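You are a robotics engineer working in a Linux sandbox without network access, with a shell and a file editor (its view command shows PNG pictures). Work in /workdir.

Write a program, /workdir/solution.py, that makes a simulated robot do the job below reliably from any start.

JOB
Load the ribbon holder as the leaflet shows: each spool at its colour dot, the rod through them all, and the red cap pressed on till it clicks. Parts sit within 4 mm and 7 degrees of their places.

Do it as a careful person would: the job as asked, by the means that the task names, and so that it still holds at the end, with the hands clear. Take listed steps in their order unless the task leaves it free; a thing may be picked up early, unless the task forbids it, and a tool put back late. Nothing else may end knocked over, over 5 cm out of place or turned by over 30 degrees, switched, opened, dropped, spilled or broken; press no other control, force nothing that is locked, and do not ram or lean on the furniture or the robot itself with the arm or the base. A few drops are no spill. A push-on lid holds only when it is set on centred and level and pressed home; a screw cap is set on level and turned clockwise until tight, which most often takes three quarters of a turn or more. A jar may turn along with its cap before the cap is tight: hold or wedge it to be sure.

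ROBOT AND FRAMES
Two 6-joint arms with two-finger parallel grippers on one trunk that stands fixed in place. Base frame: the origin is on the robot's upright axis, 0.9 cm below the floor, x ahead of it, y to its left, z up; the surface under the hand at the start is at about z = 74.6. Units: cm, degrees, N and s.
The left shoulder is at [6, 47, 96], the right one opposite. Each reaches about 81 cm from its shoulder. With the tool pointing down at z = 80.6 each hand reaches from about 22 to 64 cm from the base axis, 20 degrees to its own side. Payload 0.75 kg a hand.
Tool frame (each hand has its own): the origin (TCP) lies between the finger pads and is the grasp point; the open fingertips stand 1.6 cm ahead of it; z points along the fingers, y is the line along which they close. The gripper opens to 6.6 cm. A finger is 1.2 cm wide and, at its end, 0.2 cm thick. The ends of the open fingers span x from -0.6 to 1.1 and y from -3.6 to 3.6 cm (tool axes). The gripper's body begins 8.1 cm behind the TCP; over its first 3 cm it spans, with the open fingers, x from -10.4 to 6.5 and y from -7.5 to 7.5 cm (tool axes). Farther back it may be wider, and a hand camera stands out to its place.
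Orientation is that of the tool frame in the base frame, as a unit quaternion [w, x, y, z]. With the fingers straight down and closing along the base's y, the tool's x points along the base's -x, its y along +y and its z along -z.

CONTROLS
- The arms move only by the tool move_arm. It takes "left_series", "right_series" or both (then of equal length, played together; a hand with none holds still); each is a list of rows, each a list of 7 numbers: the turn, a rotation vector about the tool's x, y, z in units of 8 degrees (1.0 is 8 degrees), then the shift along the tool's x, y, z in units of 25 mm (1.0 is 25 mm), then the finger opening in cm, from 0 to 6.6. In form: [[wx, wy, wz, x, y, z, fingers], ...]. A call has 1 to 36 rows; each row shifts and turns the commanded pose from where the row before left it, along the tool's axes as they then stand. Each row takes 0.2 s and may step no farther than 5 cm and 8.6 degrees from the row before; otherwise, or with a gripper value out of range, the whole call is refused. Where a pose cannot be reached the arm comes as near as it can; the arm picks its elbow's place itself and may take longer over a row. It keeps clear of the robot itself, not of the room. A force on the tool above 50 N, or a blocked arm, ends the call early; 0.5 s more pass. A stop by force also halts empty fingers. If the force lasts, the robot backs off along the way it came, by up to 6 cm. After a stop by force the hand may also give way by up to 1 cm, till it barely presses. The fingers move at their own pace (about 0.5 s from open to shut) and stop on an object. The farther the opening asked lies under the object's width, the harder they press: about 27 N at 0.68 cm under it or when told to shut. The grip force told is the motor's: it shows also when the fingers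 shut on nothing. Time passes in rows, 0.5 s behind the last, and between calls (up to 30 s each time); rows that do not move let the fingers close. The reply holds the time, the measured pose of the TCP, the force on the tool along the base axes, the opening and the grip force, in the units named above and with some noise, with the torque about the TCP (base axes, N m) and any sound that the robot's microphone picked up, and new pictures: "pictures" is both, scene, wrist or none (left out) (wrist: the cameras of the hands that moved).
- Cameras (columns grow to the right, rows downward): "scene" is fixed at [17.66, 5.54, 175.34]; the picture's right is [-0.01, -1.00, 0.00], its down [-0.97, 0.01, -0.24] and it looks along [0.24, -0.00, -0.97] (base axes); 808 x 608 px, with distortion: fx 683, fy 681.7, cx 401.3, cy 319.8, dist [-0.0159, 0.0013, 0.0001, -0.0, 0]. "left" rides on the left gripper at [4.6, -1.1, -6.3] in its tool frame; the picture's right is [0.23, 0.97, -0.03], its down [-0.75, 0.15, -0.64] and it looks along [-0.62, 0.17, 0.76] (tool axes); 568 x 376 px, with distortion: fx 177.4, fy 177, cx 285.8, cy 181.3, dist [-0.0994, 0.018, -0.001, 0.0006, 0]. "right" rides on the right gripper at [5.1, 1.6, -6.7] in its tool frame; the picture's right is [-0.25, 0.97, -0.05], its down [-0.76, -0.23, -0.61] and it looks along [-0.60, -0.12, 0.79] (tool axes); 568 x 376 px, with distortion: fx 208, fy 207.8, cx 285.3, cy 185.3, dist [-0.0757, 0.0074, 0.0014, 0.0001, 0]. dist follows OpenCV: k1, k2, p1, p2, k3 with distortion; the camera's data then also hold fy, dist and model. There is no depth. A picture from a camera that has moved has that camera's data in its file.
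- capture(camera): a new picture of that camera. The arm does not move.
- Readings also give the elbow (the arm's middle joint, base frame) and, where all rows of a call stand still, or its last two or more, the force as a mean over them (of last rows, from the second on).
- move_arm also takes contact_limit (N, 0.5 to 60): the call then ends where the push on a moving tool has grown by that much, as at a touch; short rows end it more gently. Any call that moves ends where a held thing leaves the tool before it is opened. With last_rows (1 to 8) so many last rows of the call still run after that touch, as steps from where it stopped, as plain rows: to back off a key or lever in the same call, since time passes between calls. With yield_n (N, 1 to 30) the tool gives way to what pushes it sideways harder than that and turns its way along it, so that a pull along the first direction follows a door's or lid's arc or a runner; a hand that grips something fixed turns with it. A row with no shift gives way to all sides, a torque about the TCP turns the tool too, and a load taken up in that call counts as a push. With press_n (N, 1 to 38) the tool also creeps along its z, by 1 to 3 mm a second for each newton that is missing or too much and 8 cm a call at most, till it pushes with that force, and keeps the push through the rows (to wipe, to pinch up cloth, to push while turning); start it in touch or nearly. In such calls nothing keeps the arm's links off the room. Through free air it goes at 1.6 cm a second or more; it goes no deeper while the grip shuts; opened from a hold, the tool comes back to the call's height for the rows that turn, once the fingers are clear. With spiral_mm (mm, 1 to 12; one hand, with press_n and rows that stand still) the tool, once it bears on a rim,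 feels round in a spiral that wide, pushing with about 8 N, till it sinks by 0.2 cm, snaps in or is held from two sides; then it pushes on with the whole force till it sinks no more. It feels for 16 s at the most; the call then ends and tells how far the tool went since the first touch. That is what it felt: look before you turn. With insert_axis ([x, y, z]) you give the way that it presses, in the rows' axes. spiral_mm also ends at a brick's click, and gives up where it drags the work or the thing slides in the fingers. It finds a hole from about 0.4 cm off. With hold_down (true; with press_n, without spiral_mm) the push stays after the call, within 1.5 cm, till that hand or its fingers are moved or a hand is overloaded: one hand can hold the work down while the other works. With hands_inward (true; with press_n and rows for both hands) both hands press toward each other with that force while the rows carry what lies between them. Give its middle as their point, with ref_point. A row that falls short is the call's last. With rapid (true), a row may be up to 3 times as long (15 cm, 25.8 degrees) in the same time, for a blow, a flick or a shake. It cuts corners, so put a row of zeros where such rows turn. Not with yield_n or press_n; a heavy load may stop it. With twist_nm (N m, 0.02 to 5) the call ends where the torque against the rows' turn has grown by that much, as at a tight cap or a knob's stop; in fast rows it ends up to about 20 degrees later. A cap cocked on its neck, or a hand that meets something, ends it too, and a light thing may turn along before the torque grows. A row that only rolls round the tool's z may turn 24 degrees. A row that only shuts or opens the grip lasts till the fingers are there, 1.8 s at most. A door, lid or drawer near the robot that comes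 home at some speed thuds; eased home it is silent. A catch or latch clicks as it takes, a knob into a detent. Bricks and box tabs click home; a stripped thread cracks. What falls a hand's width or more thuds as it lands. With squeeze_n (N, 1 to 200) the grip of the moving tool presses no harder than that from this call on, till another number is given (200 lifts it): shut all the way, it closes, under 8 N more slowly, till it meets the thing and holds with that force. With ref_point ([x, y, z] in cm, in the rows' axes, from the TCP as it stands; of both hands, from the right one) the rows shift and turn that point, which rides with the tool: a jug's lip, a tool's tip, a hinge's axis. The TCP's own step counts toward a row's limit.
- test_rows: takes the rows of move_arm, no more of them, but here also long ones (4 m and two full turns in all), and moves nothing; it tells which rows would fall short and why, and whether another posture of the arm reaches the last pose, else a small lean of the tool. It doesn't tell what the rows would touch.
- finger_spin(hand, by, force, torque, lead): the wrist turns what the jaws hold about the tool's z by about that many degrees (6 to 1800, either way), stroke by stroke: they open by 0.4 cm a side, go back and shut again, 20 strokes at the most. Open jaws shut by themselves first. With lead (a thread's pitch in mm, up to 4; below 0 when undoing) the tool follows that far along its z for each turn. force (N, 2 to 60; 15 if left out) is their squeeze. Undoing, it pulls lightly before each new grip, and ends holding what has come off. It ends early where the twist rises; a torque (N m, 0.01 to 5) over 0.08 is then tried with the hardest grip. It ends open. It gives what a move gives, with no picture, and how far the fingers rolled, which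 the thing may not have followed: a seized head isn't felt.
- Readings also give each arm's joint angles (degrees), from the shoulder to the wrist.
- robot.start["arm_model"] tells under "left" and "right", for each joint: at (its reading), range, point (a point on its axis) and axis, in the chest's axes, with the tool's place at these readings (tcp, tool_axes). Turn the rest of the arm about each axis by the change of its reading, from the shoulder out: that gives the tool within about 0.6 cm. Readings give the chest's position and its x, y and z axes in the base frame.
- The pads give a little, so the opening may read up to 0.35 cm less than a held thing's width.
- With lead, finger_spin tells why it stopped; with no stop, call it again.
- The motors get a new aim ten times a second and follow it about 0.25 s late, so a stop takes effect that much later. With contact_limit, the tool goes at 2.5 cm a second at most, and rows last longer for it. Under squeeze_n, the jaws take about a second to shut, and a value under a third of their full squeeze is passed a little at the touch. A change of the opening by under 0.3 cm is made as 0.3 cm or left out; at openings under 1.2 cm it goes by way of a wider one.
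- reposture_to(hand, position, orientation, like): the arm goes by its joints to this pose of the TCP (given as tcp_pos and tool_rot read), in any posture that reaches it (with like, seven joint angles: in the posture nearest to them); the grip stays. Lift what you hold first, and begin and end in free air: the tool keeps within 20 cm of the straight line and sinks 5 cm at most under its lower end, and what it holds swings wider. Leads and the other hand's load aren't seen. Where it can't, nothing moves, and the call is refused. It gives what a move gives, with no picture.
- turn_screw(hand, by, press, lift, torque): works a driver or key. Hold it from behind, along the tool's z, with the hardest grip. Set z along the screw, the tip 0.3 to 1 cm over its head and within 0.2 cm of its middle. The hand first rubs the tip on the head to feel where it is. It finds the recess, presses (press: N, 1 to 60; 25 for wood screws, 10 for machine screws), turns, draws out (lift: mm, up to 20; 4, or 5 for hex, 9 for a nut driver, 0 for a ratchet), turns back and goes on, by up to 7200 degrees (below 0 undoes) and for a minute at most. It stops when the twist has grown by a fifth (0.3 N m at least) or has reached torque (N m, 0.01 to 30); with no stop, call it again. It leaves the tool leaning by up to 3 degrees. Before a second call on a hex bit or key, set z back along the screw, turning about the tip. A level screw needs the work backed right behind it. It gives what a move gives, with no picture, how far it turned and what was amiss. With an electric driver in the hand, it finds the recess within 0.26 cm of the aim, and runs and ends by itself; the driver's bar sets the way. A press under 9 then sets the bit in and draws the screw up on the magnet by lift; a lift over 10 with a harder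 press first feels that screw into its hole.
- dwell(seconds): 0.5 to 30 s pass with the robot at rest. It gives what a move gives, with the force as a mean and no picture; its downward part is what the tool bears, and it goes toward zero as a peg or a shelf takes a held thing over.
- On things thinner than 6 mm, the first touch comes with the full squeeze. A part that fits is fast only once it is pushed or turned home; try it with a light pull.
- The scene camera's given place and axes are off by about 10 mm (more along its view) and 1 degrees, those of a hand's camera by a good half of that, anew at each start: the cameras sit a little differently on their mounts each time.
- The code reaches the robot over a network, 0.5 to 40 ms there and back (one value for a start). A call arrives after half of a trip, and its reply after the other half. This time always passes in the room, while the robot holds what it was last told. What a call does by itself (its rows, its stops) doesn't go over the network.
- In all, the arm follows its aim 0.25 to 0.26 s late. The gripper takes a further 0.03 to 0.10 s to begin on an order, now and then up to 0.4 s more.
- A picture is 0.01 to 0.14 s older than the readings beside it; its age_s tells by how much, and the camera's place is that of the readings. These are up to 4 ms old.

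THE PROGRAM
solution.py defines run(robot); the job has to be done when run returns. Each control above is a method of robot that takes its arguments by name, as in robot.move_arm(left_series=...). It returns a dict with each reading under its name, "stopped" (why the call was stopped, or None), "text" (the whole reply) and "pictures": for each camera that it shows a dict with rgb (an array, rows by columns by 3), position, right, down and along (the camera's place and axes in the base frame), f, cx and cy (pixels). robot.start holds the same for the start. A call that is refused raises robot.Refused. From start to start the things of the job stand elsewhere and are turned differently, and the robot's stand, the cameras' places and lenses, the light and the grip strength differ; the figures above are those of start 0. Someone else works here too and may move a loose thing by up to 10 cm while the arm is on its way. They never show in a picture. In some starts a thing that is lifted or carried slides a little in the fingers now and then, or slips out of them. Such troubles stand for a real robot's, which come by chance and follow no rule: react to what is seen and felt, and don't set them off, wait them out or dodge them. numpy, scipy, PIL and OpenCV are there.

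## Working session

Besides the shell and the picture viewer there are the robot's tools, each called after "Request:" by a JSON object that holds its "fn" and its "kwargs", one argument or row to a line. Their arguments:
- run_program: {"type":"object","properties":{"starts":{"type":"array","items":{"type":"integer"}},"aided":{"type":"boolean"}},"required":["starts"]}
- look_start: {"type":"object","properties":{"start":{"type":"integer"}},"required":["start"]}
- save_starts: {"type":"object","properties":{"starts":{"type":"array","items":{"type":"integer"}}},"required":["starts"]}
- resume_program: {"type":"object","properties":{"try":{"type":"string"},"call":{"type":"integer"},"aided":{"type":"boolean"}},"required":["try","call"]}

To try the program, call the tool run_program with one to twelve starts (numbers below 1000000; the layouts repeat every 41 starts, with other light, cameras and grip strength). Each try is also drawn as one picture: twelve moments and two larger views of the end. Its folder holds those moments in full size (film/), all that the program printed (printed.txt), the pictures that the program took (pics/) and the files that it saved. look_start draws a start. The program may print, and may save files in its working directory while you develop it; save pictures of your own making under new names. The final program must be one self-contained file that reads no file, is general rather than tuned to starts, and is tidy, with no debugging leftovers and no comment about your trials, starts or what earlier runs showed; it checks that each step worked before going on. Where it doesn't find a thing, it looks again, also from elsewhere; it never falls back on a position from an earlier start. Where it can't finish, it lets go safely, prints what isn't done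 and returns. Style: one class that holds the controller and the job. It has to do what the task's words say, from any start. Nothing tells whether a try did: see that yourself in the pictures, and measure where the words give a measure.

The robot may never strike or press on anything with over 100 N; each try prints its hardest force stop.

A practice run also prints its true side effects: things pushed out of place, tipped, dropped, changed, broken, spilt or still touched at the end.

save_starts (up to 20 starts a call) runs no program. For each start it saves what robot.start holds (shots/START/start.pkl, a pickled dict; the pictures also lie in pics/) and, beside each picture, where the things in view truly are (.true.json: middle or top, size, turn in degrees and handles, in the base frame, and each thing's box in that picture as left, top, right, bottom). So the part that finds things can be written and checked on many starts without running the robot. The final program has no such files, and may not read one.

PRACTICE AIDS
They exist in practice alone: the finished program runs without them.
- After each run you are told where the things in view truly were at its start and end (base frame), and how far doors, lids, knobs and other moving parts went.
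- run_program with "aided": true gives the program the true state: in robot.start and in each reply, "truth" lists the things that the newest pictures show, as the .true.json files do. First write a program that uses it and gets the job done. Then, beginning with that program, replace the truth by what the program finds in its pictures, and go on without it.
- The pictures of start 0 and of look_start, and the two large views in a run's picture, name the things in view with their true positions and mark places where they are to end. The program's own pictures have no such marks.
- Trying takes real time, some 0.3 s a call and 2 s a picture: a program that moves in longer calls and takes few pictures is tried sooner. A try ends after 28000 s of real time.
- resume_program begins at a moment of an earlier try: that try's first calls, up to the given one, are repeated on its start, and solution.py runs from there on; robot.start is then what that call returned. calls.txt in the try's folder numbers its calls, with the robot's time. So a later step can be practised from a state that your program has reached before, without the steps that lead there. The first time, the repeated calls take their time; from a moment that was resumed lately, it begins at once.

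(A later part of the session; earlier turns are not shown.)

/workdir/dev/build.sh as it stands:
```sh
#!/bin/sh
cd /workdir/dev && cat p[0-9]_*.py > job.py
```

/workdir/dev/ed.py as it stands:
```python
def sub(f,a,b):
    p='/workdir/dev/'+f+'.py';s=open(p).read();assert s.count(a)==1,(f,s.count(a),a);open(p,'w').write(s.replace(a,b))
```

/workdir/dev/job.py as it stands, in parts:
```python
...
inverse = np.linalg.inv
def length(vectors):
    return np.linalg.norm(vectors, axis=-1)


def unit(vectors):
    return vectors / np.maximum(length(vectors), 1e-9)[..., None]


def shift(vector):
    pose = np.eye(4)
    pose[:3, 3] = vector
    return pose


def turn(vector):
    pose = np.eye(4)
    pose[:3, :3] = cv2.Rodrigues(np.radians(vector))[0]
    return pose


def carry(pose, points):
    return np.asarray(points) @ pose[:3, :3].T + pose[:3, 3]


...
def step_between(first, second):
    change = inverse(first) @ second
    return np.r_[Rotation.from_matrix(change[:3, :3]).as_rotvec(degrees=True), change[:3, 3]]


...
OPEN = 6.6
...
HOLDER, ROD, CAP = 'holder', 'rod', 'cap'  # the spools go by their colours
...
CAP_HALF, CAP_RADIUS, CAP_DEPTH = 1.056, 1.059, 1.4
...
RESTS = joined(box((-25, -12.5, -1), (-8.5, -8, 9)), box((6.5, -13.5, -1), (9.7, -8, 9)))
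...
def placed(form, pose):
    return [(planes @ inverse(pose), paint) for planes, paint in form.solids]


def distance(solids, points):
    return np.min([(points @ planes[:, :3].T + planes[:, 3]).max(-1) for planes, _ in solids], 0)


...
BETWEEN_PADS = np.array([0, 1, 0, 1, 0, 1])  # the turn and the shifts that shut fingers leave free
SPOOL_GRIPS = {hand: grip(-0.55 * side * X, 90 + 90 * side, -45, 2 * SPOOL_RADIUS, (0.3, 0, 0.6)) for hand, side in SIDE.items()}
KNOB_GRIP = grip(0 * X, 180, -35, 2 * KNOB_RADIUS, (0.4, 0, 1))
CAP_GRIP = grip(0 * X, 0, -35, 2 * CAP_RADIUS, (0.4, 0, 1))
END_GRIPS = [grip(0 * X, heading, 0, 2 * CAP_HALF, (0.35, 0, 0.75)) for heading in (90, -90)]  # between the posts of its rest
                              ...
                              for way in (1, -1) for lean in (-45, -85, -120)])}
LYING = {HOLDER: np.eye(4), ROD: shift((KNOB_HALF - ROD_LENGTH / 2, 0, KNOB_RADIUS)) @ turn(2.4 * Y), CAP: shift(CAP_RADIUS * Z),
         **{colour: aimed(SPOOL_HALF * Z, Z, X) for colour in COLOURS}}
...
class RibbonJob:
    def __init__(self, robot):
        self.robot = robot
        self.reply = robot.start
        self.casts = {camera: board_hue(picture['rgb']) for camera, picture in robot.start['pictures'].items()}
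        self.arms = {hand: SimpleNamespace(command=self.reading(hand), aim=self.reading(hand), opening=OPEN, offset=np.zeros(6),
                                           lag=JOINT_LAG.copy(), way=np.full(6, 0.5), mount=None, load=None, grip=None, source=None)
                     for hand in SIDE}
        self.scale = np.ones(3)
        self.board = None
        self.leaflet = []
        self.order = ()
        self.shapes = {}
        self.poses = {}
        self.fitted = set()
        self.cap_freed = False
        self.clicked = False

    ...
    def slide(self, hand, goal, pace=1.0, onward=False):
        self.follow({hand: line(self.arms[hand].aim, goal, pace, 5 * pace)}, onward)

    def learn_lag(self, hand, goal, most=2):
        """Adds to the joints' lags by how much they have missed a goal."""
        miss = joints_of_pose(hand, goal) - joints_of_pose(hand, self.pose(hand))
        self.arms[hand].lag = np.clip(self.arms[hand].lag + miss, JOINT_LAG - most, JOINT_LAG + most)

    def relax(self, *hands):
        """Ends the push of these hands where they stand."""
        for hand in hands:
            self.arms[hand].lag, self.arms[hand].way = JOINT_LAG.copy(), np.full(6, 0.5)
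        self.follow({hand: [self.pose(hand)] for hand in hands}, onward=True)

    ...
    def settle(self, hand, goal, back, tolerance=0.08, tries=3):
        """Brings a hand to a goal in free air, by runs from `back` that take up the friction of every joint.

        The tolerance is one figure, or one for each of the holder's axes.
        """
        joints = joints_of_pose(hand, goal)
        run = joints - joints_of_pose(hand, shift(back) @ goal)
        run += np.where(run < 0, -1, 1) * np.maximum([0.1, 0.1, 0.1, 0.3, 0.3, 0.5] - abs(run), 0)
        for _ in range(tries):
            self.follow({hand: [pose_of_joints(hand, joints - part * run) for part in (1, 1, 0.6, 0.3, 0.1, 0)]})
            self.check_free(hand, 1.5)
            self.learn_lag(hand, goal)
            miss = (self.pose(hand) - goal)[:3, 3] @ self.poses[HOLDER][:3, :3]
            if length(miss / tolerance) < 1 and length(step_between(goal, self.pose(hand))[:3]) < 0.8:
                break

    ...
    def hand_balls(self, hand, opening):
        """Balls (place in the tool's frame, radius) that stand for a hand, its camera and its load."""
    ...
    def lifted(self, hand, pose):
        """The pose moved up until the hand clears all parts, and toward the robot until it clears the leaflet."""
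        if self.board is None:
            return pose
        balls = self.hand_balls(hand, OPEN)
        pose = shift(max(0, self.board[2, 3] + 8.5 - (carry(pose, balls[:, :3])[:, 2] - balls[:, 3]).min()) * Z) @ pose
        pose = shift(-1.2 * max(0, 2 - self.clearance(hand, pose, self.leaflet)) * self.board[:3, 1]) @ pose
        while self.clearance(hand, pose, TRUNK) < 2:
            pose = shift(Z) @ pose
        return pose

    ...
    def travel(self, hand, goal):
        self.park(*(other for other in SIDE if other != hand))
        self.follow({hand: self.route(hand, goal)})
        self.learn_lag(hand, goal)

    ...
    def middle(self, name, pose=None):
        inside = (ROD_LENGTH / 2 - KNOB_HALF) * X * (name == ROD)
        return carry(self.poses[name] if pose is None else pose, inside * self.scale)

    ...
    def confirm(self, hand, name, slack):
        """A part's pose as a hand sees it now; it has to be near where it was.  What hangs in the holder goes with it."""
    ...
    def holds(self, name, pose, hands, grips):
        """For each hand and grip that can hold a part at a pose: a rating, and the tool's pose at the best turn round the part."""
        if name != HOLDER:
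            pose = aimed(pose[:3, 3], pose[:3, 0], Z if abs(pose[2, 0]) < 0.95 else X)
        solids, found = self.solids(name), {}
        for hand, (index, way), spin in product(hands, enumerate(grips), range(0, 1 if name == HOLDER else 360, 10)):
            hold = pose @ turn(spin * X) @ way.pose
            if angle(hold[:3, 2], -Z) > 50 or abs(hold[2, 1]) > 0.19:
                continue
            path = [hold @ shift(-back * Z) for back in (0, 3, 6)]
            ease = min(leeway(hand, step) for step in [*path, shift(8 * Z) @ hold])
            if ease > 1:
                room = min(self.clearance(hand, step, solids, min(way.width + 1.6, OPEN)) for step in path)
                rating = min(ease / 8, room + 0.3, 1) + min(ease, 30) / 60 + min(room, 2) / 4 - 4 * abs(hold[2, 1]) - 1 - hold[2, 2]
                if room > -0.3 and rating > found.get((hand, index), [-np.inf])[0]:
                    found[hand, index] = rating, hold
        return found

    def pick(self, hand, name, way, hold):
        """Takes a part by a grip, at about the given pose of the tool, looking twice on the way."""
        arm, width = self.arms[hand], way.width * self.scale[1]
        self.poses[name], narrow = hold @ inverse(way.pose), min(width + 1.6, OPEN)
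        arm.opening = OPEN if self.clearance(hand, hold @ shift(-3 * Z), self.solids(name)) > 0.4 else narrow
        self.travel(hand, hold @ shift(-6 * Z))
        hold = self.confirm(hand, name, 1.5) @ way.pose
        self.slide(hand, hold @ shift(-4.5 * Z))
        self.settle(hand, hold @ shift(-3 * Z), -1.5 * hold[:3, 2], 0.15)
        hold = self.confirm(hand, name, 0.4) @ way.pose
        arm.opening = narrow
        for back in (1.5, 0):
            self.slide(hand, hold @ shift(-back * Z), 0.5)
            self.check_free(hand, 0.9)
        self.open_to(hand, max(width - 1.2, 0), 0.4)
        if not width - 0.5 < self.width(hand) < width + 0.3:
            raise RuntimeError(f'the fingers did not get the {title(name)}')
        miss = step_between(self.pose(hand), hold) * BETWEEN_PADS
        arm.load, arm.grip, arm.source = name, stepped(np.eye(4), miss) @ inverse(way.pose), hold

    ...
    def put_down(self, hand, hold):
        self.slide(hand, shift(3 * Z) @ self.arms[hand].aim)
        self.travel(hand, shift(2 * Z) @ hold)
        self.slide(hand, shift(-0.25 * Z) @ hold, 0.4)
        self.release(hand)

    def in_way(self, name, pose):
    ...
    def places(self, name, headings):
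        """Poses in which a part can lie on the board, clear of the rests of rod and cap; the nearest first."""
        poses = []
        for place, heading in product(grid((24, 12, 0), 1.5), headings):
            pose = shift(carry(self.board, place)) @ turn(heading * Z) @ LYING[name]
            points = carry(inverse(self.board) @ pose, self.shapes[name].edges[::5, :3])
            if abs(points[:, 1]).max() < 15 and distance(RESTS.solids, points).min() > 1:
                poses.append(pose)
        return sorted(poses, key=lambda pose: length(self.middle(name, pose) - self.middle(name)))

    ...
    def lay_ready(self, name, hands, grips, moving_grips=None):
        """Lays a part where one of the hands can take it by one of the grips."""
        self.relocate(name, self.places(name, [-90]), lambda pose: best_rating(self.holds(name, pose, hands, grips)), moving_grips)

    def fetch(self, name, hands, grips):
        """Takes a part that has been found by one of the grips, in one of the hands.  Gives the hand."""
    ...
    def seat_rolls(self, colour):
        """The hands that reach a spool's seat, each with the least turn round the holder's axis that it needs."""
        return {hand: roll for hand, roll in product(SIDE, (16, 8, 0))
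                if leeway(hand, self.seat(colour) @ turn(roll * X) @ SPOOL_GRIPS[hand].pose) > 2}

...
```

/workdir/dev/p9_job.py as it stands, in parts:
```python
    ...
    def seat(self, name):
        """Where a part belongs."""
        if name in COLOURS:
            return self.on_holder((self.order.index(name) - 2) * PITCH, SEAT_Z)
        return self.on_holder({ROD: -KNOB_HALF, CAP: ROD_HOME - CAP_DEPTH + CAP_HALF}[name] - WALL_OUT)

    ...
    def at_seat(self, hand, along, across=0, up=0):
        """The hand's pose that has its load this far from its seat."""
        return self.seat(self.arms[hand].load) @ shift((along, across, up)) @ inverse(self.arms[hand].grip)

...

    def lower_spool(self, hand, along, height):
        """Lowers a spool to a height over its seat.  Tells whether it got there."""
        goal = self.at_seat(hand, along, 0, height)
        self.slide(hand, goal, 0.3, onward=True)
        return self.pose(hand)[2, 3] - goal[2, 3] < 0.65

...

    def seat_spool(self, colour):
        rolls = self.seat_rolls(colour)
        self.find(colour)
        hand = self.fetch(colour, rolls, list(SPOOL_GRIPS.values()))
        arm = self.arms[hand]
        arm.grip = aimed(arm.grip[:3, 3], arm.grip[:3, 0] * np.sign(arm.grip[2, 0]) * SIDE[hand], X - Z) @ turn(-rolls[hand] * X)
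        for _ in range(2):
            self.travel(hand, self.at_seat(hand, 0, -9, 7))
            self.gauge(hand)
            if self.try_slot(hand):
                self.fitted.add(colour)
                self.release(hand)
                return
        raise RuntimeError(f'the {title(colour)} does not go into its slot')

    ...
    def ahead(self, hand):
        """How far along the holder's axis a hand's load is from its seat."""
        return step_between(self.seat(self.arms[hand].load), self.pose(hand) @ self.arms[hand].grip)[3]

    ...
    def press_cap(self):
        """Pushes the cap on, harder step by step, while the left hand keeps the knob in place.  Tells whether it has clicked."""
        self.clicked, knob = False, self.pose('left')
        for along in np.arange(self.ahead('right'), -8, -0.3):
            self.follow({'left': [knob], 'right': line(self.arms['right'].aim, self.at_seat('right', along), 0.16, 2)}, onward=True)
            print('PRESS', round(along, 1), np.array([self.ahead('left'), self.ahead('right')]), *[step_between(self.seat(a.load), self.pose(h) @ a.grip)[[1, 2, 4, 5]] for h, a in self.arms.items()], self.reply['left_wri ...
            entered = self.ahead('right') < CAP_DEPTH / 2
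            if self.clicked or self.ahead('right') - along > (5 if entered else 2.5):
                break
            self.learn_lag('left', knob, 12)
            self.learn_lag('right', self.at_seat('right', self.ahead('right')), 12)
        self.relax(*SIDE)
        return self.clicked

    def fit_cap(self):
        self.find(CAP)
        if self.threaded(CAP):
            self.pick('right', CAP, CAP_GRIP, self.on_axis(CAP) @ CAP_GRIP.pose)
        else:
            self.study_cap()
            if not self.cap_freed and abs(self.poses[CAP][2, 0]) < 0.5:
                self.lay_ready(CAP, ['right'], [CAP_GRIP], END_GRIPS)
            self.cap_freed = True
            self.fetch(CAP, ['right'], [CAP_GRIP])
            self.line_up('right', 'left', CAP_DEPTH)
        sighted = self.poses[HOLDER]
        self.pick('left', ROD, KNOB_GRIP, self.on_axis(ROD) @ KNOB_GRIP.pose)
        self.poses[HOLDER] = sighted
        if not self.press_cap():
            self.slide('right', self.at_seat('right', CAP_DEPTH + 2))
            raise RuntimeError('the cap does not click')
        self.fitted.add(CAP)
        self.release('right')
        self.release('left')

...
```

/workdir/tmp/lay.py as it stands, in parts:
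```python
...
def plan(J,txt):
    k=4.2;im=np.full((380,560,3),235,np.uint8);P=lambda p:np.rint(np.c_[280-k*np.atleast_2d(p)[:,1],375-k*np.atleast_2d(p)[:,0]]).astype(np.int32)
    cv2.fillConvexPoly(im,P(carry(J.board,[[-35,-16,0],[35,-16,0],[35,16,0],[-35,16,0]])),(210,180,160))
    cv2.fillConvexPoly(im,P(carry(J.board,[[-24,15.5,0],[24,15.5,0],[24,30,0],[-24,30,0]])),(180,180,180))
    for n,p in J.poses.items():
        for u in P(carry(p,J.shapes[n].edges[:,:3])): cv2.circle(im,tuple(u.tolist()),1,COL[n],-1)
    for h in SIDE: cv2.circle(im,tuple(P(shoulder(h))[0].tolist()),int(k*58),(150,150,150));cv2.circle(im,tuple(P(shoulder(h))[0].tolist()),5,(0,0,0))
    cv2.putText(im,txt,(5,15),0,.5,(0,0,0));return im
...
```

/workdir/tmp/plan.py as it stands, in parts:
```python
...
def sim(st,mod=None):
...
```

```bash
cd /workdir && for f in runs/007_start{0,14}/printed.txt runs/008_start{7,14,19}/log.txt runs/009_start{7,14,19}/log.txt; do echo $f; grep -A22 -m1 "pick(.*holder" $f | grep -A9 -B2 "put_down" | grep -v "put_down\|release" | sed 's/^ *//; s/  */ /g; s/ribbon //; s/\[ /[/g' | cut -c1-130 | head -7; done
```

```text
runs/007_start0/printed.txt
[48] slide(right,[44.9 -8.66 78.2 ],0.50) ..49 miss [-0.17 -0.22 -0.25] [0.23 -0.31 0.07] F [6.7, 9.1, 5.2]
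[49] open_to(right,3.04,0.40) -> 4.23
~[51] holder [44.3, -7.3, 78.1] -> [43.7, -7.6, 80.2] yaw 96.0 tilt 2
[50] slide(right,[44.9 -8.66 81.2 ]) ..51 miss [-0.6 -0.48 -1.11] [1.61 -0.49 -0.68] F [1.3, 1.0, -8.0]
~[52] holder [43.7, -7.6, 80.2] -> [43.5, -1.7, 79.0] yaw -90.0 tilt 1
~[53] holder [43.5, -1.7, 79.0] -> [43.5, -1.7, 78.1] yaw -90.0 tilt 0
[53] !! stopped in row 1 (right hand): the held thing left the tool; the commanded pose is now the measured one {'stopped in row 1
runs/007_start14/printed.txt
[44] slide(right,[48.87 -9.98 80.32],0.50) ..45 miss [-0.08 -0.02 0.03] [-0.13 0.18 0.49] F [-8.7, -7.4, 2.0]
[45] open_to(right,3.34,0.40) -> 4.55
~[47] holder [48.9, -10.4, 80.5] -> [48.3, -11.0, 82.1] yaw -96.0 tilt 1
[46] slide(right,[48.87 -9.98 83.32]) ..47 miss [-0.6 -0.37 -1.36] [1.27 -1.99 -0.33] F [-0.2, -0.7, -10.2]
~[48] holder [48.3, -11.0, 82.1] -> [46.2, -1.8, 81.9] yaw -88.0 tilt 0
[47] travel(right,[46.34 -0.86 82.49]) ..48 miss [-0.27 -0.2 -0.75] [0.39 -0.79 -0.17] F [1.1, 1.5, 0.4]
~[49] holder [46.2, -1.8, 81.9] -> [46.3, -1.5, 80.5] yaw -89.0 tilt 0
runs/008_start7/log.txt
[49] slide(right,[42.75 -2.61 80.95],0.50) ..50 miss [0.02 0.01 -0.02] [0.09 0.1 -0.07] F [1.0, 1.0, 4.0]
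[50] open_to(right,3.18,0.40) -> 4.4
~[52] holder [43.0, -3.6, 81.1] -> [42.7, -3.9, 83.3] yaw 135.0 tilt 2
[51] slide(right,[42.75 -2.61 83.95]) ..52 miss [-0.37 -0.42 -1.21] [1.96 -0.14 -0.27] F [1.3, 1.2, -9.1]
~[53] holder [42.7, -3.9, 83.3] -> [43.2, -3.4, 87.6] yaw -90.0 tilt 1
~[54] holder [43.2, -3.4, 87.6] -> [43.2, -3.3, 83.3] yaw -90.0 tilt 1
[52] travel(right,[43.16 -3.56 83.11]) ..54 miss [0.36 -0.35 -0.28] [0.39 1.26 -0.31] F [0.5, 1.7, 0.1]
runs/008_start14/log.txt
[44] slide(right,[48.89 -10.01 80.24],0.50) ..45 miss [-0.03 0.09 -0.01] [-0.22 0.02 0.19] F [-9.3, -7.5, 2.2]
[45] open_to(right,3.34,0.40) -> 4.55
~[47] holder [48.9, -10.4, 80.5] -> [48.5, -11.0, 82.2] yaw -96.0 tilt 2
[46] slide(right,[48.89 -10.01 83.24]) ..47 miss [-0.5 -0.45 -1.34] [1.15 -2.3 -0.47] F [0.4, -0.2, -10.3]
~[48] holder [48.5, -11.0, 82.2] -> [46.2, -1.5, 82.1] yaw -88.0 tilt 1
[47] travel(right,[46.31 -0.76 82.47]) ..48 miss [-0.24 -0.21 -0.79] [0.2 -1.07 -0.31] F [0.8, 1.0, -0.5]
~[49] holder [46.2, -1.5, 82.1] -> [46.2, -1.2, 80.6] yaw -89.0 tilt 0
runs/008_start19/log.txt
[48] slide(right,[45.18 -14.19 78.79],0.50) ..49 miss [-0.09 0.17 -0.09] [0.16 0.07 -0.13] F [-1.5, -0.2, 3.1]
[49] open_to(right,3.02,0.40) -> 4.26
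~[51] holder [44.6, -15.3, 78.3] -> [44.3, -15.6, 80.9] yaw 64.0 tilt 1
[50] slide(right,[45.18 -14.19 81.79]) ..51 miss [-0.35 -0.07 -0.66] [0.72 -1.07 0.24] F [2.1, 1.1, -8.8]
~[52] holder [44.3, -15.6, 80.9] -> [45.7, -6.5, 86.4] yaw -154.0 tilt 1
~[53] holder [45.7, -6.5, 86.4] -> [43.8, -2.7, 79.9] yaw -90.0 tilt 2
[51] travel(right,[43.61 -2.88 80.75]) ..53 miss [0.17 -0.35 -0.54] [0.14 1.16 -0.71] F [0.7, 0.2, 0.3]
runs/009_start7/log.txt
[53] slide(right,[43.96 -3.84 81.04],0.50) ..54 miss [0.13 0.06 0.1 ] [0.44 0.13 0.44] F [1.6, 0.3, 2.1]
[54] open_to(right,3.18,0.40) -> 4.4
~[56] holder [43.0, -3.5, 81.2] -> [42.8, -3.8, 83.4] yaw 135.0 tilt 2
[55] slide(right,[43.96 -3.84 84.04]) ..56 miss [-0.25 -0.33 -1.06] [-1.26 0.18 0.09] F [0.9, 1.5, -9.0]
~[57] holder [42.8, -3.8, 83.4] -> [43.7, -3.5, 89.0] yaw -8.0 tilt 1
~[58] holder [43.7, -3.5, 89.0] -> [42.7, -4.0, 83.2] yaw -90.0 tilt 0
[56] travel(right,[43.3 -3.05 83.14]) ..58 miss [-0.31 0.19 -0.34] [0.78 0.67 0.64] F [0.9, 0.3, -0.2]
runs/009_start14/log.txt
[49] slide(right,[48.84 -10.01 80.25],0.50) ..50 miss [0.08 -0.03 -0.11] [-0.05 -0.48 -0.22] F [-8.5, -7.8, 3.0]
[50] open_to(right,3.34,0.40) -> 4.55
~[52] holder [49.0, -10.4, 80.5] -> [48.4, -11.1, 82.1] yaw -97.0 tilt 2
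[51] slide(right,[48.84 -10.01 83.25]) ..52 miss [-0.5 -0.5 -1.46] [1.12 -2.08 -0.06] F [-0.1, -0.2, -10.9]
~[53] holder [48.4, -11.1, 82.1] -> [46.3, -1.6, 80.5] yaw -89.0 tilt 0
[53] !! stopped in row 14 (right hand): the held thing left the tool; the commanded pose is now the measured one {'stopped in row 
RAISED a move was stopped (stopped in row 14 (right hand): the held thing left the tool; the commanded pose is now the measured on
runs/009_start19/log.txt
[94] slide(right,[53.47 -15.18 78.84],0.50) ..95 miss [0.15 0.11 0.17] [-0.29 0.46 -0.1 ] F [2.4, 0.6, 3.2]
[95] open_to(right,3.00,0.40) -> 4.26
~[97] holder [52.9, -16.6, 78.3] -> [52.7, -16.8, 80.8] yaw 64.0 tilt 1
[96] slide(right,[53.47 -15.18 81.84]) ..97 miss [-0.2 -0.2 -0.74] [0.58 -1.16 0.18] F [0.6, 1.2, -8.1]
~[98] holder [52.7, -16.8, 80.8] -> [47.2, -6.0, 86.3] yaw -142.0 tilt 1
~[99] holder [47.2, -6.0, 86.3] -> [43.8, -2.8, 80.0] yaw -91.0 tilt 2
[97] travel(right,[43.54 -2.99 80.65]) ..99 miss [0.2 -0.29 -0.23] [1.05 1.32 -0.02] F [-0.1, 0.2, -0.2]
```

```bash
cd /workdir && cat > tmp/e1.py <<'E'
import sys;sys.path.insert(0,'/workdir/dev')
from ed import sub
sub('p5_ctrl',"        self.cap_freed = False\n","        self.snags = []\n")
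sub('p5_ctrl',"""    def learn_lag(self, hand, goal, most=2):""","""    def learn_lag(self, hand, goal, share=1.0, most=2):""")
sub('p5_ctrl',"self.arms[hand].lag + miss,","self.arms[hand].lag + share * miss,")
sub('p5_ctrl',"""        for _ in range(tries):
""","""        for count in range(tries):
""")
sub('p5_ctrl',"""            self.learn_lag(hand, goal)
            miss =""","""            self.learn_lag(hand, goal, 0.5 if count else 0.8)
            miss =""")
sub('p5_ctrl',"""        balls = self.hand_balls(hand, OPEN)
        pose = shift(max(0, self.board[2, 3] + 8.5 - (carry""","""        balls, level = self.hand_balls(hand, OPEN), self.board[2, 3] + (5.8 if self.arms[hand].load == HOLDER else 8.5)
        pose = shift(max(0, level - (carry""")
sub('p4_spot',"CAP: shift(CAP_RADIUS * Z)","CAP: shift((CAP_RADIUS + 0.4) * Z)")
sub('p8_grip',"""        self.slide(hand, shift(-0.25 * Z) @ hold, 0.4)
""","""        self.slide(hand, shift(-0.25 * Z) @ hold, 0.4)
        self.relax(hand)
""")
sub('p8_grip',"""        poses = []
        for place""","""        poses, margin = [], 1 if name == HOLDER else 4
        for place""")
sub('p8_grip',"abs(points[:, 1]).max() < 15 and distance(RESTS.solids, points).min() > 1:","abs(points[:, 1]).max() < 16.5 - 1.5 * margin and distance(RESTS.solids, points).min() > margin:")
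sub('p8_grip',"""                if room > -0.3""","""                rating -= sum(length(step_between(snag, hold) / np.repeat([35, 2.5], 3)) < 1 for snag in self.snags) / 2
                if room > -0.3""")
sub('p8_grip',"""        arm.opening = narrow
""","""        arm.opening = narrow
        self.snags.append(hold)  # a hold that fails stays on this list, and others are preferred to it
""")
sub('p8_grip',"""        miss = step_between(self.pose(hand), hold) * BETWEEN_PADS
""","""        self.snags.pop()
        miss = step_between(self.pose(hand), hold) * BETWEEN_PADS
""")
s=open('/workdir/dev/p9_job.py').read()
a=s.index("    def lower_spool(");b=s.index("    def seat_spool(")
s=s[:a]+'''    def lower_spool(self, hand, start, end):
        """Lowers a spool between two offsets from its seat.  Tells whether it got down.

        If it lands on an edge, it is slid to and fro along the holder until it drops.
        """
        self.confirm(hand, HOLDER, 0.6)
        top, bottom = self.at_seat(hand, *start), self.at_seat(hand, *end)
        self.settle(hand, top, unit((top - bottom)[:3, 3]), [0.07, 0.25, 0.3])
        along, way = end[0], 0
        for _ in range(40):
            self.slide(hand, self.at_seat(hand, along, *end[1:]), 0.3, onward=True)
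            if self.pose(hand)[2, 3] - bottom[2, 3] < 0.6:
                return True
            if abs(along) > 2:
                way = -np.sign(along)
            elif not way or abs(self.ahead(hand)) > 0.45:
                way = -np.sign(self.ahead(hand))
            along += 0.2 * way
        return False

    def try_slot(self, hand):
        """Brings the held spool down into its slot; an end spool is drawn against its wall.  Tells whether it is in."""
        slot = self.order.index(self.arms[hand].load)
        inward = {0: 1, 4: -1}.get(slot, 0)
        off_wall = inward * (0.15 if self.order[slot + inward] in self.fitted else 0.5)
        self.travel(hand, self.at_seat(hand, off_wall, 0, 6.5))
        down = (self.lower_spool(hand, (off_wall, 0, 5.8), (off_wall, 0, 3.7))
                and self.lower_spool(hand, (0.8 * off_wall, 0, 1.7 + abs(inward)), (-0.6 * inward, 0, 0.1)))
        self.relax(hand)
        return down

'''+s[b:]
s=s.replace("""            if not self.cap_freed and abs(self.poses[CAP][2, 0]) < 0.5:
""","""            if distance(placed(RESTS, self.board), self.middle(CAP)) < 3.5 and abs(self.poses[CAP][2, 0]) < 0.5:
""").replace("            self.cap_freed = True\n","").replace("knob, 12)","knob, most=12)").replace("self.ahead('right')), 12)","self.ahead('right')), most=12)")
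open('/workdir/dev/p9_job.py','w').write(s)
E
python3 tmp/e1.py && sh dev/build.sh; cat tmp/plan.py dev/fake.py
```

```text
import sys,time;sys.path.insert(0,'dev')
from fake import *
def sim(st,mod=None):
    J=world(st);out=[]
    if mod: mod(J)
    J.find=lambda n:None
    def pick(hand,name,way,hold):
        a=J.arms[hand];a.load,a.grip=name,inverse(way.pose);out.append(f'{hand[0]}:{str(name)[0]}({leeway(hand,hold):.0f},{J.clearance(hand,hold,J.solids(name),min(way.width+1.6,6.6)):.1f})')
    def put(hand,hold):
        a=J.arms[hand];J.poses[a.load]=hold@a.grip;a.load=None;out.append(f'>({leeway(hand,hold):.0f})')
    J.pick,J.put_down=pick,put;t=time.time()
    try:
        for k in range(5):
            if not J.set_holder(): break
        out.append(f'[H {J.work_rating(J.poses["holder"]):.1f} {bearing(J.poses["holder"][:3,0]):.0f}]')
        for c in (2,1,3,0,4):
            if c not in J.poses: continue
            hands=J.seat_rolls(c)
            h=J.fetch(c,hands,list(SPOOL_GRIPS.values()));J.arms[h].load=None;J.poses[c]=J.seat(c)
        J.fetch('rod',['left'],[KNOB_GRIP]);J.arms['left'].load=None;J.poses['rod']=J.rod_at(15.6)
        for ang in ((45,30),(-90,-45)):
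            p=J.viewpoint('right',J.on_holder(-WALL_OUT)[:3,3],19,*ang)
            out.append('none' if p is None else str(carry(inverse(J.on_holder(0))@p@J.arms['right'].mount,0*X).round()))
        J.relocate('cap',J.places('cap',[-90]),lambda p:best_rating(J.holds('cap',p,['right'],[CAP_GRIP])))
        J.fetch('cap',['right'],[CAP_GRIP])
    except RuntimeError as e: out.append('FAIL '+str(e))
    print(st,f'{time.time()-t:.0f}s',' '.join(out),flush=True)
if __name__=='__main__':
    for st in map(int,sys.argv[1:]):
        sim(st);sim(st,lambda J:setattr(J,'order',(4,3,2,1,0)));sim(st,lambda J:setattr(J,'order',(1,0,4,3,2)))
from dbg import *
class R: pass
def world(st):
    r=R();r.start=start(st);J=RibbonJob(r);T=truth(st)
    for h in SIDE: J.arms[h].mount=inverse(J.reading(h))@camera_pose(r.start['pictures'][h])
    b=T['blue project board'];sx=b['size'][0]/70/1.0175;sr=b['size'][1]/32/.992
    J.order=(0,1,2,3,4);J.set_scale(np.array([sx,sr,sr]))
    H=T['ribbon holder'];z=H['foot_top_z'][0]
    J.board=shift([*b['centre'][:2],z])@turn(b['yaw']*Z)
    J.poses['holder']=shift([*H['centre'][:2],z])@turn(H['yaw']*Z)
    for c,n in COLOURS.items():
        t=T.get(n+' ribbon spool')
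        if t: J.poses[c]=aimed(np.array(t['centre']),Z,X)
    t=T.get('ribbon rod')
    if t: J.poses['rod']=shift(t['centre'])@turn((t['yaw']-90)*Z)@shift((KNOB_HALF-ROD_LENGTH/2)*sx*X)
    else: J.poses['rod']=J.board@shift([-16.8*sx,-10.2*sr,2.1])@shift((KNOB_HALF-ROD_LENGTH/2)*sx*X)
    t=T.get('rod end cap')
    if t: J.poses['cap']=shift(t['centre'])@turn((t['yaw']-90)*Z)
    else: J.poses['cap']=J.board@shift([8.1*sx,-10.75*sr,1.62])
    J.leaflet=placed(LEAFLET,J.board)
    for n in J.poses:
        pl=J.leaflet[0][0];g=pl@J.poses[n][:,3];pl[g.argmax(),3]+=max(0,4.2-g.max())
    return JTraceback (most recent call last):
  File "/workdir/tmp/e1.py", line 15, in <module>
    sub('p4_spot',"CAP: shift(CAP_RADIUS * Z)","CAP: shift((CAP_RADIUS + 0.4) * Z)")
    ~~~^^^^^^^^^^^^^^^^^^^^^^^^^^^^^^^^^^^^^^^^^^^^^^^^^^^^^^^^^^^^^^^^^^^^^^^^^^^^^
  File "/workdir/dev/ed.py", line 2, in sub
    p='/workdir/dev/'+f+'.py';s=open(p).read();assert s.count(a)==1,(f,s.count(a),a);open(p,'w').write(s.replace(a,b))
                                                      ^^^^^^^^^^^^^
AssertionError: ('p4_spot', 0, 'CAP: shift(CAP_RADIUS * Z)')
```

```bash
cd /workdir && python3 - <<'E'
s=open('tmp/e1.py').read()
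a=s.index("sub('p5_ctrl',\"        self.cap_freed");b=s.index("sub('p4_spot'")
s=s[:a]+s[b:].replace("sub('p4_spot'","sub('p5_ctrl'")
open('tmp/e1.py','w').write(s)
p=open('tmp/plan.py').read()
a=p.index("        for c in (2,1,3,0,4)");b=p.index("    except RuntimeError")
p=p[:a]+'''        for c in (J.order[k] for k in (0,4,2,1,3)):
            if c not in J.poses: continue
            hands=J.seat_rolls(c)
            h=J.fetch(c,hands,list(SPOOL_GRIPS.values()));J.arms[h].load=None;J.poses[c]=J.seat(c)
        J.fetch('rod',['left'],[KNOB_GRIP]);J.arms['left'].load=None;J.poses['rod']=J.seat(ROD)
        J.lay_ready(CAP,['right'],[CAP_GRIP],END_GRIPS);out.append(str(carry(inverse(J.board),J.middle(CAP))[:2]))
        J.fetch('cap',['right'],[CAP_GRIP])
'''+p[b:]
p=p[:p.index("        sim(st);")]+'''        sim(st)
        def flip(J):
            J.order=(4,3,2,1,0);J.poses[CAP]=J.poses[CAP]@turn(180*Z);m=J.middle(ROD);J.poses[ROD]=shift(m)@turn(180*Z)@shift(-m)@J.poses[ROD]
        sim(st,flip)
'''
open('tmp/plan.py','w').write(p)
E
python3 tmp/e1.py && sh dev/build.sh; nproc; seq 0 39 | OMP_NUM_THREADS=1 xargs -P 4 -n 5 python3 tmp/plan.py > tmp/o0.txt 2>&1; grep -c . tmp/o0.txt; grep "FAIL\|Error" tmp/o0.txt; sort -n tmp/o0.txt | awk 'NR%8==0' | cut -c1-250
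```

```text
2
80
3 24s r:h(2,2.3) >(3) r:h(5,1.9) >(2) r:h(13,2.0) >(3) [H 0.6 -90] r:4(5,3.2) l:0(10,2.9) l:2(19,6.0) r:3(19,3.0) r:1(23,8.6) l:r(15,1.9) >(7) l:r(22,2.4) r:c(23,3.2) >(22) [15. -9.] r:c(21,9.9)
7 2s r:h(13,2.8) >(10) [H 1.5 -90] l:4(14,1.6) l:0(31,6.3) r:2(29,2.2) r:3(31,2.3) r:1(28,2.3) l:r(16,5.7) r:c(31,2.3) >(38) [15. -9.] r:c(22,5.1)
11 6s r:h(25,2.9) >(19) [H 1.5 -90] r:4(24,2.8) r:0(12,2.1) l:2(24,5.5) l:3(9,1.6) r:1(6,9.4) l:r(21,-0.0) >(15) l:r(19,1.4) r:c(28,2.9) >(27) [ 1.5 -9. ] r:c(11,0.9)
15 4s r:h(28,3.4) >(22) [H 1.5 -90] l:4(19,2.7) r:0(31,1.7) >(32) r:0(7,5.1) r:2(17,0.7) r:3(17,8.3) r:1(26,1.5) l:r(12,4.0) r:c(23,2.1) >(32) [ 1.5 -9. ] r:c(12,2.3)
19 2s r:h(13,3.4) >(12) [H 1.5 -90] r:4(13,6.3) l:0(19,4.7) r:2(30,3.2) r:3(29,6.4) r:1(10,1.0) l:r(23,3.6) r:c(30,4.8) >(30) [ 1.5 -9. ] r:c(16,3.2)
23 2s r:h(9,3.3) >(15) [H 1.5 -90] r:4(27,4.7) r:0(21,3.9) l:2(9,1.5) r:3(29,6.2) l:1(24,4.1) l:r(17,3.4) r:c(29,2.7) >(31) [15. -9.] r:c(21,10.0)
27 1s [H 1.5 -91] r:0(27,1.9) l:4(25,3.9) r:2(26,3.7) l:1(32,6.6) r:3(29,7.1) l:r(31,7.2) l:c(21,7.6) >(29) [ 1.5 -9. ] r:c(17,1.7)
31 4s l:h(17,2.8) >(11) r:h(12,2.6) >(16) [H 1.5 -90] r:4(33,4.9) r:0(31,7.8) r:2(18,1.9) l:3(25,1.9) l:1(33,3.5) l:r(14,1.5) r:c(28,3.1) >(31) [15. -9.] r:c(23,2.7)
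35 1s r:h(18,2.2) >(19) [H 1.5 -90] r:0(28,2.7) l:4(19,2.5) r:2(23,5.5) r:1(27,4.9) l:3(26,5.0) l:r(29,3.0) >(28) l:r(20,1.5) r:c(31,3.7) >(34) [15. -9.] r:c(14,4.0)
39 1s l:h(13,4.6) >(9) [H 1.4 -90] r:0(14,3.6) r:4(10,1.2) r:2(23,5.8) l:1(22,7.0) l:3(14,2.4) l:r(18,3.2) r:c(25,2.9) >(25) [15. -9.] r:c(16,7.1)
```

```bash
cd /workdir && sort -n tmp/o0.txt | grep "H 0\.\|H 1.0\|(-\?[0-3][,)]\|,-0\." | cut -c1-230
```

```text
3 18s l:h(2,2.6) >(6) r:h(2,2.2) >(3) [H 0.6 -90] l:0(10,2.9) r:4(5,3.2) l:2(19,5.6) r:1(22,3.2) r:3(19,7.8) l:r(17,3.4) r:c(22,2.9) >(22) [15. -9.] r:c(21,9.9)
3 24s r:h(2,2.3) >(3) r:h(5,1.9) >(2) r:h(13,2.0) >(3) [H 0.6 -90] r:4(5,3.2) l:0(10,2.9) l:2(19,6.0) r:3(19,3.0) r:1(23,8.6) l:r(15,1.9) >(7) l:r(22,2.4) r:c(23,3.2) >(22) [15. -9.] r:c(21,9.9)
9 2s r:h(7,2.2) >(1) [H 0.2 -90] r:0(18,8.6) r:4(25,2.0) l:2(2,1.5) r:1(4,3.1) l:3(15,7.2) l:r(24,3.1) r:c(19,3.0) >(24) [15. -9.] r:c(22,5.7)
9 2s r:h(7,2.2) >(1) [H 0.2 -90] r:4(25,1.7) r:0(18,8.7) l:2(2,1.5) l:3(15,7.9) r:1(4,3.1) l:r(18,2.4) >(16) l:r(20,2.4) r:c(20,3.0) >(24) [15. -9.] r:c(22,5.7)
10 3s r:3(17,2.9) >(29) r:h(21,2.1) >(16) [H 1.5 -90] l:4(10,1.3) r:0(26,5.7) r:2(2,5.2) r:3(24,2.0) r:1(8,5.1) l:r(17,1.2) r:c(23,3.7) >(36) [15. -9.] r:c(22,5.7)
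10 5s r:3(17,2.2) >(29) r:h(21,2.1) >(16) [H 1.5 -90] r:0(26,6.2) l:4(10,1.3) r:2(2,5.2) r:1(8,5.1) r:3(22,2.0) r:r(21,1.8) >(1) l:r(2,0.3) r:c(36,9.4) >(36) [15. -9.] r:c(22,5.7)
11 6s r:h(25,2.9) >(19) [H 1.5 -90] r:4(24,2.8) r:0(12,2.1) l:2(24,5.5) l:3(9,1.6) r:1(6,9.4) l:r(21,-0.0) >(15) l:r(19,1.4) r:c(28,2.9) >(27) [ 1.5 -9. ] r:c(11,0.9)
17 3s l:h(7,2.5) >(15) [H 1.0 -90] r:4(15,3.2) r:0(7,3.9) l:2(13,3.4) l:3(26,2.5) r:1(22,4.8) r:r(6,1.5) >(7) l:r(15,0.1) r:c(25,11.9) >(22) [ 1.5 -9. ] r:c(19,10.7)
17 3s l:h(7,2.6) >(15) [H 1.0 -90] r:0(7,3.9) r:4(15,3.2) l:2(13,3.4) r:1(22,4.9) l:3(26,2.5) r:r(15,1.9) >(8) l:r(15,0.1) r:c(25,11.9) >(21) [ 1.5 -9. ] r:c(19,10.7)
```

Request:
{"fn": "run_program", "kwargs": {
  "starts": [3,5,11,15,31,35],
  "aided": true
}}

```text
start 3: the program ran to its end; ended at 828 s after 384 calls; force stops 0; side effects: none; picture: runs/010_start3/film.png
truly, at the start (base frame, cm): ribbon holder middle [48.7, -2.3, 72.1], turned 101.0 degrees; red ribbon spool middle [59.5, 19.8, 70.1], turned -62.0 degrees; yellow ribbon spool middle [54.6, -30.9, 70.1], turned 77.0 degrees; blue ribbon spool middle [55.4, 31.8, 69.9], turned -160.0 degrees; green ribbon spool middle [45.3, -24.2, 70.1], turned 180.0 degrees; black ribbon spool middle [61.6, -13.6, 70.1], turned -44.0 degrees; ribbon rod middle [40.4, 12.0, 71.2], turned 3.0 degrees; rod end cap middle [41.0, -12.6, 70.7], turned 3.0 degrees; blue project board middle [51.6, -4.1, 69.8], turned -87.0 degrees; leaflet middle [80.4, -1.7, 81.7], turned -86.0 degrees
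truly, at the end (base frame, cm): ribbon holder middle [48.7, -0.2, 72.1], turned -91.0 degrees; red ribbon spool middle [48.8, 4.6, 73.1], turned -1.0 degrees; yellow ribbon spool middle [48.8, 2.2, 73.1], turned -1.0 degrees; blue ribbon spool middle [48.7, -0.1, 73.1], turned 179.0 degrees; green ribbon spool middle [48.7, -2.6, 73.1], turned 179.0 degrees; black ribbon spool middle [48.7, -4.9, 73.1], turned 179.0 degrees; ribbon rod middle [48.7, 0.2, 73.1], turned -1.0 degrees; rod end cap middle [48.6, -8.1, 73.1], turned -1.0 degrees
The holder is loaded.
calls 384 real 731 cpu 37 sim 828.5

start 5: the program ran to its end; ended at 907 s after 415 calls; force stops 0; side effects: none; picture: runs/010_start5/film.png
truly, at the start (base frame, cm): ribbon holder middle [50.3, -13.3, 73.3], turned 161.0 degrees; red ribbon spool middle [56.5, 10.3, 71.5], turned -116.0 degrees; green ribbon spool middle [41.0, -43.2, 71.2], turned 157.0 degrees; yellow ribbon spool middle [51.1, -26.0, 71.5], turned -125.0 degrees; blue ribbon spool middle [56.7, 29.5, 71.2], turned 136.0 degrees; black ribbon spool middle [29.9, -32.5, 71.2], turned 64.0 degrees; ribbon rod middle [38.1, 9.8, 72.5], turned -1.0 degrees; rod end cap middle [37.5, -14.8, 72.0], turned 179.0 degrees; blue project board middle [47.7, -6.9, 71.2], turned -91.0 degrees
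truly, at the end (base frame, cm): ribbon holder middle [46.7, -0.1, 73.3], turned -86.0 degrees; red ribbon spool middle [46.4, 4.6, 74.2], turned 4.0 degrees; green ribbon spool middle [46.6, 2.3, 74.2], turned -176.0 degrees; yellow ribbon spool middle [46.7, -0.1, 74.3], turned -176.0 degrees; blue ribbon spool middle [46.9, -2.5, 74.2], turned -176.0 degrees; black ribbon spool middle [47.0, -4.8, 74.2], turned -176.0 degrees; ribbon rod middle [46.7, 0.2, 74.3], turned 4.0 degrees; rod end cap middle [47.2, -8.0, 74.3], turned -176.0 degrees
Trouble: the rod does not go through the spools.
Trouble: the cap is not where it was.
The holder is loaded.
calls 415 real 756 cpu 30 sim 906.9

start 11: the program ran to its end; ended at 1008 s after 429 calls; force stops 0; side effects: none; picture: runs/010_start11/film.png
truly, at the start (base frame, cm): ribbon holder middle [38.0, -12.4, 73.2], turned 158.0 degrees; red ribbon spool middle [28.5, -23.7, 71.3], turned 66.0 degrees; yellow ribbon spool middle [51.3, 1.7, 71.3], turned 103.0 degrees; black ribbon spool middle [47.1, -35.2, 71.3], turned 88.0 degrees; green ribbon spool middle [33.2, -43.7, 71.3], turned -144.0 degrees; blue ribbon spool middle [43.9, 19.9, 71.3], turned 23.0 degrees; ribbon rod middle [31.3, 7.2, 72.4], turned -4.0 degrees; rod end cap middle [29.1, -17.2, 71.9], turned -4.0 degrees; blue project board middle [40.1, -10.0, 71.0], turned -94.0 degrees; leaflet middle [68.0, -12.3, 83.0], turned -94.0 degrees
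truly, at the end (base frame, cm): ribbon holder middle [38.3, -3.2, 73.2], turned -88.0 degrees; red ribbon spool middle [38.1, 1.5, 74.2], turned -178.0 degrees; yellow ribbon spool middle [38.2, -0.8, 74.2], turned -178.0 degrees; black ribbon spool middle [38.3, -3.2, 74.2], turned 2.0 degrees; green ribbon spool middle [38.4, -5.6, 74.2], turned 2.0 degrees; blue ribbon spool middle [38.5, -8.0, 74.2], turned 2.0 degrees; ribbon rod middle [38.3, -3.0, 74.2], turned 2.0 degrees; rod end cap middle [38.6, -11.1, 74.2], turned 2.0 degrees
Trouble: the yellow spool is nowhere to be seen.
Trouble: the yellow spool is nowhere to be seen.
Trouble: the yellow spool is nowhere to be seen.
Trouble: the yellow spool is nowhere to be seen.
The holder is loaded.
calls 429 real 807 cpu 45 sim 1008.1

start 15: the program ran to its end; ended at 779 s after 365 calls; force stops 0; side effects: none; picture: runs/010_start15/film.png
truly, at the start (base frame, cm): ribbon holder middle [36.1, -17.1, 75.6], turned -121.0 degrees; red ribbon spool middle [21.1, -38.6, 73.6], turned -74.0 degrees; yellow ribbon spool middle [40.3, -48.7, 73.6], turned 135.0 degrees; green ribbon spool middle [48.5, -24.6, 73.6], turned 111.0 degrees; black ribbon spool middle [49.5, 10.4, 73.6], turned 72.0 degrees; blue ribbon spool middle [49.2, -6.9, 73.6], turned 27.0 degrees; ribbon rod middle [28.3, 3.2, 74.7], turned 175.0 degrees; rod end cap middle [25.4, -22.0, 74.2], turned -6.0 degrees; blue project board middle [36.9, -14.8, 73.3], turned -95.0 degrees; leaflet middle [64.2, -17.3, 85.2], turned -95.0 degrees
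truly, at the end (base frame, cm): ribbon holder middle [36.6, -6.3, 75.6], turned -91.0 degrees; red ribbon spool middle [36.7, -1.3, 76.5], turned 179.0 degrees; yellow ribbon spool middle [36.7, -3.8, 76.5], turned -1.0 degrees; green ribbon spool middle [36.6, -6.2, 76.5], turned -1.0 degrees; black ribbon spool middle [36.6, -8.7, 76.5], turned 179.0 degrees; blue ribbon spool middle [36.5, -11.2, 76.5], turned -1.0 degrees; ribbon rod middle [36.6, -5.9, 76.5], turned -1.0 degrees; rod end cap middle [36.4, -14.4, 76.5], turned -1.0 degrees; blue project board middle [36.9, -14.8, 73.3], turned -95.0 degrees
The holder is loaded.
calls 365 real 686 cpu 30 sim 779.3

start 31: the program ran to its end; ended at 762 s after 343 calls; force stops 0; side effects: none; picture: runs/010_start31/film.png
truly, at the start (base frame, cm): ribbon holder middle [46.8, -2.2, 82.4], turned 100.0 degrees; red ribbon spool middle [40.7, -30.4, 80.5], turned -40.0 degrees; black ribbon spool middle [35.4, -20.4, 80.5], turned 115.0 degrees; blue ribbon spool middle [60.7, -16.2, 80.5], turned 45.0 degrees; green ribbon spool middle [49.0, 31.3, 80.5], turned 145.0 degrees; yellow ribbon spool middle [61.6, 30.1, 80.5], turned -97.0 degrees; ribbon rod middle [39.2, 20.3, 81.5], turned 0.0 degrees; rod end cap middle [38.4, -5.5, 81.1], turned 0.0 degrees; blue project board middle [49.4, 2.8, 80.2], turned -90.0 degrees
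truly, at the end (base frame, cm): ribbon holder middle [48.9, -0.2, 82.4], turned -91.0 degrees; red ribbon spool middle [49.0, 4.8, 83.4], turned 179.0 degrees; black ribbon spool middle [48.9, 2.3, 83.4], turned -1.0 degrees; blue ribbon spool middle [48.9, -0.2, 83.4], turned -1.0 degrees; green ribbon spool middle [48.8, -2.8, 83.4], turned -1.0 degrees; yellow ribbon spool middle [48.8, -5.2, 83.4], turned -1.0 degrees; ribbon rod middle [48.9, 0.1, 83.4], turned -1.0 degrees; rod end cap middle [48.7, -8.5, 83.4], turned 179.0 degrees
The holder is loaded.
calls 343 real 645 cpu 29 sim 762.0

start 35: the program ran to its end; ended at 738 s after 350 calls; force stops 0; side effects: none; picture: runs/010_start35/film.png
truly, at the start (base frame, cm): ribbon holder middle [45.0, -9.1, 77.5], turned 11.0 degrees; red ribbon spool middle [47.8, -34.0, 75.5], turned 52.0 degrees; black ribbon spool middle [46.5, 5.4, 75.5], turned 23.0 degrees; green ribbon spool middle [35.7, -20.7, 75.5], turned 47.0 degrees; yellow ribbon spool middle [50.7, 22.0, 75.5], turned 180.0 degrees; blue ribbon spool middle [39.0, -30.9, 75.5], turned -139.0 degrees; ribbon rod middle [31.5, 13.9, 76.6], turned 174.0 degrees; rod end cap middle [28.3, -11.2, 76.1], turned -6.0 degrees; blue project board middle [40.1, -4.2, 75.2], turned -96.0 degrees; leaflet middle [67.9, -7.1, 87.1], turned -96.0 degrees
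truly, at the end (base frame, cm): ribbon holder middle [39.3, -5.9, 77.5], turned -91.0 degrees; red ribbon spool middle [39.4, -0.9, 78.5], turned -1.0 degrees; black ribbon spool middle [39.3, -3.5, 78.5], turned 179.0 degrees; green ribbon spool middle [39.3, -5.9, 78.5], turned 179.0 degrees; yellow ribbon spool middle [39.3, -8.4, 78.5], turned -1.0 degrees; blue ribbon spool middle [39.2, -10.9, 78.5], turned -1.0 degrees; ribbon rod middle [39.3, -5.7, 78.5], turned -1.0 degrees
Trouble: the red spool is not where it was.
The holder is loaded.
calls 350 real 634 cpu 26 sim 738.0
```

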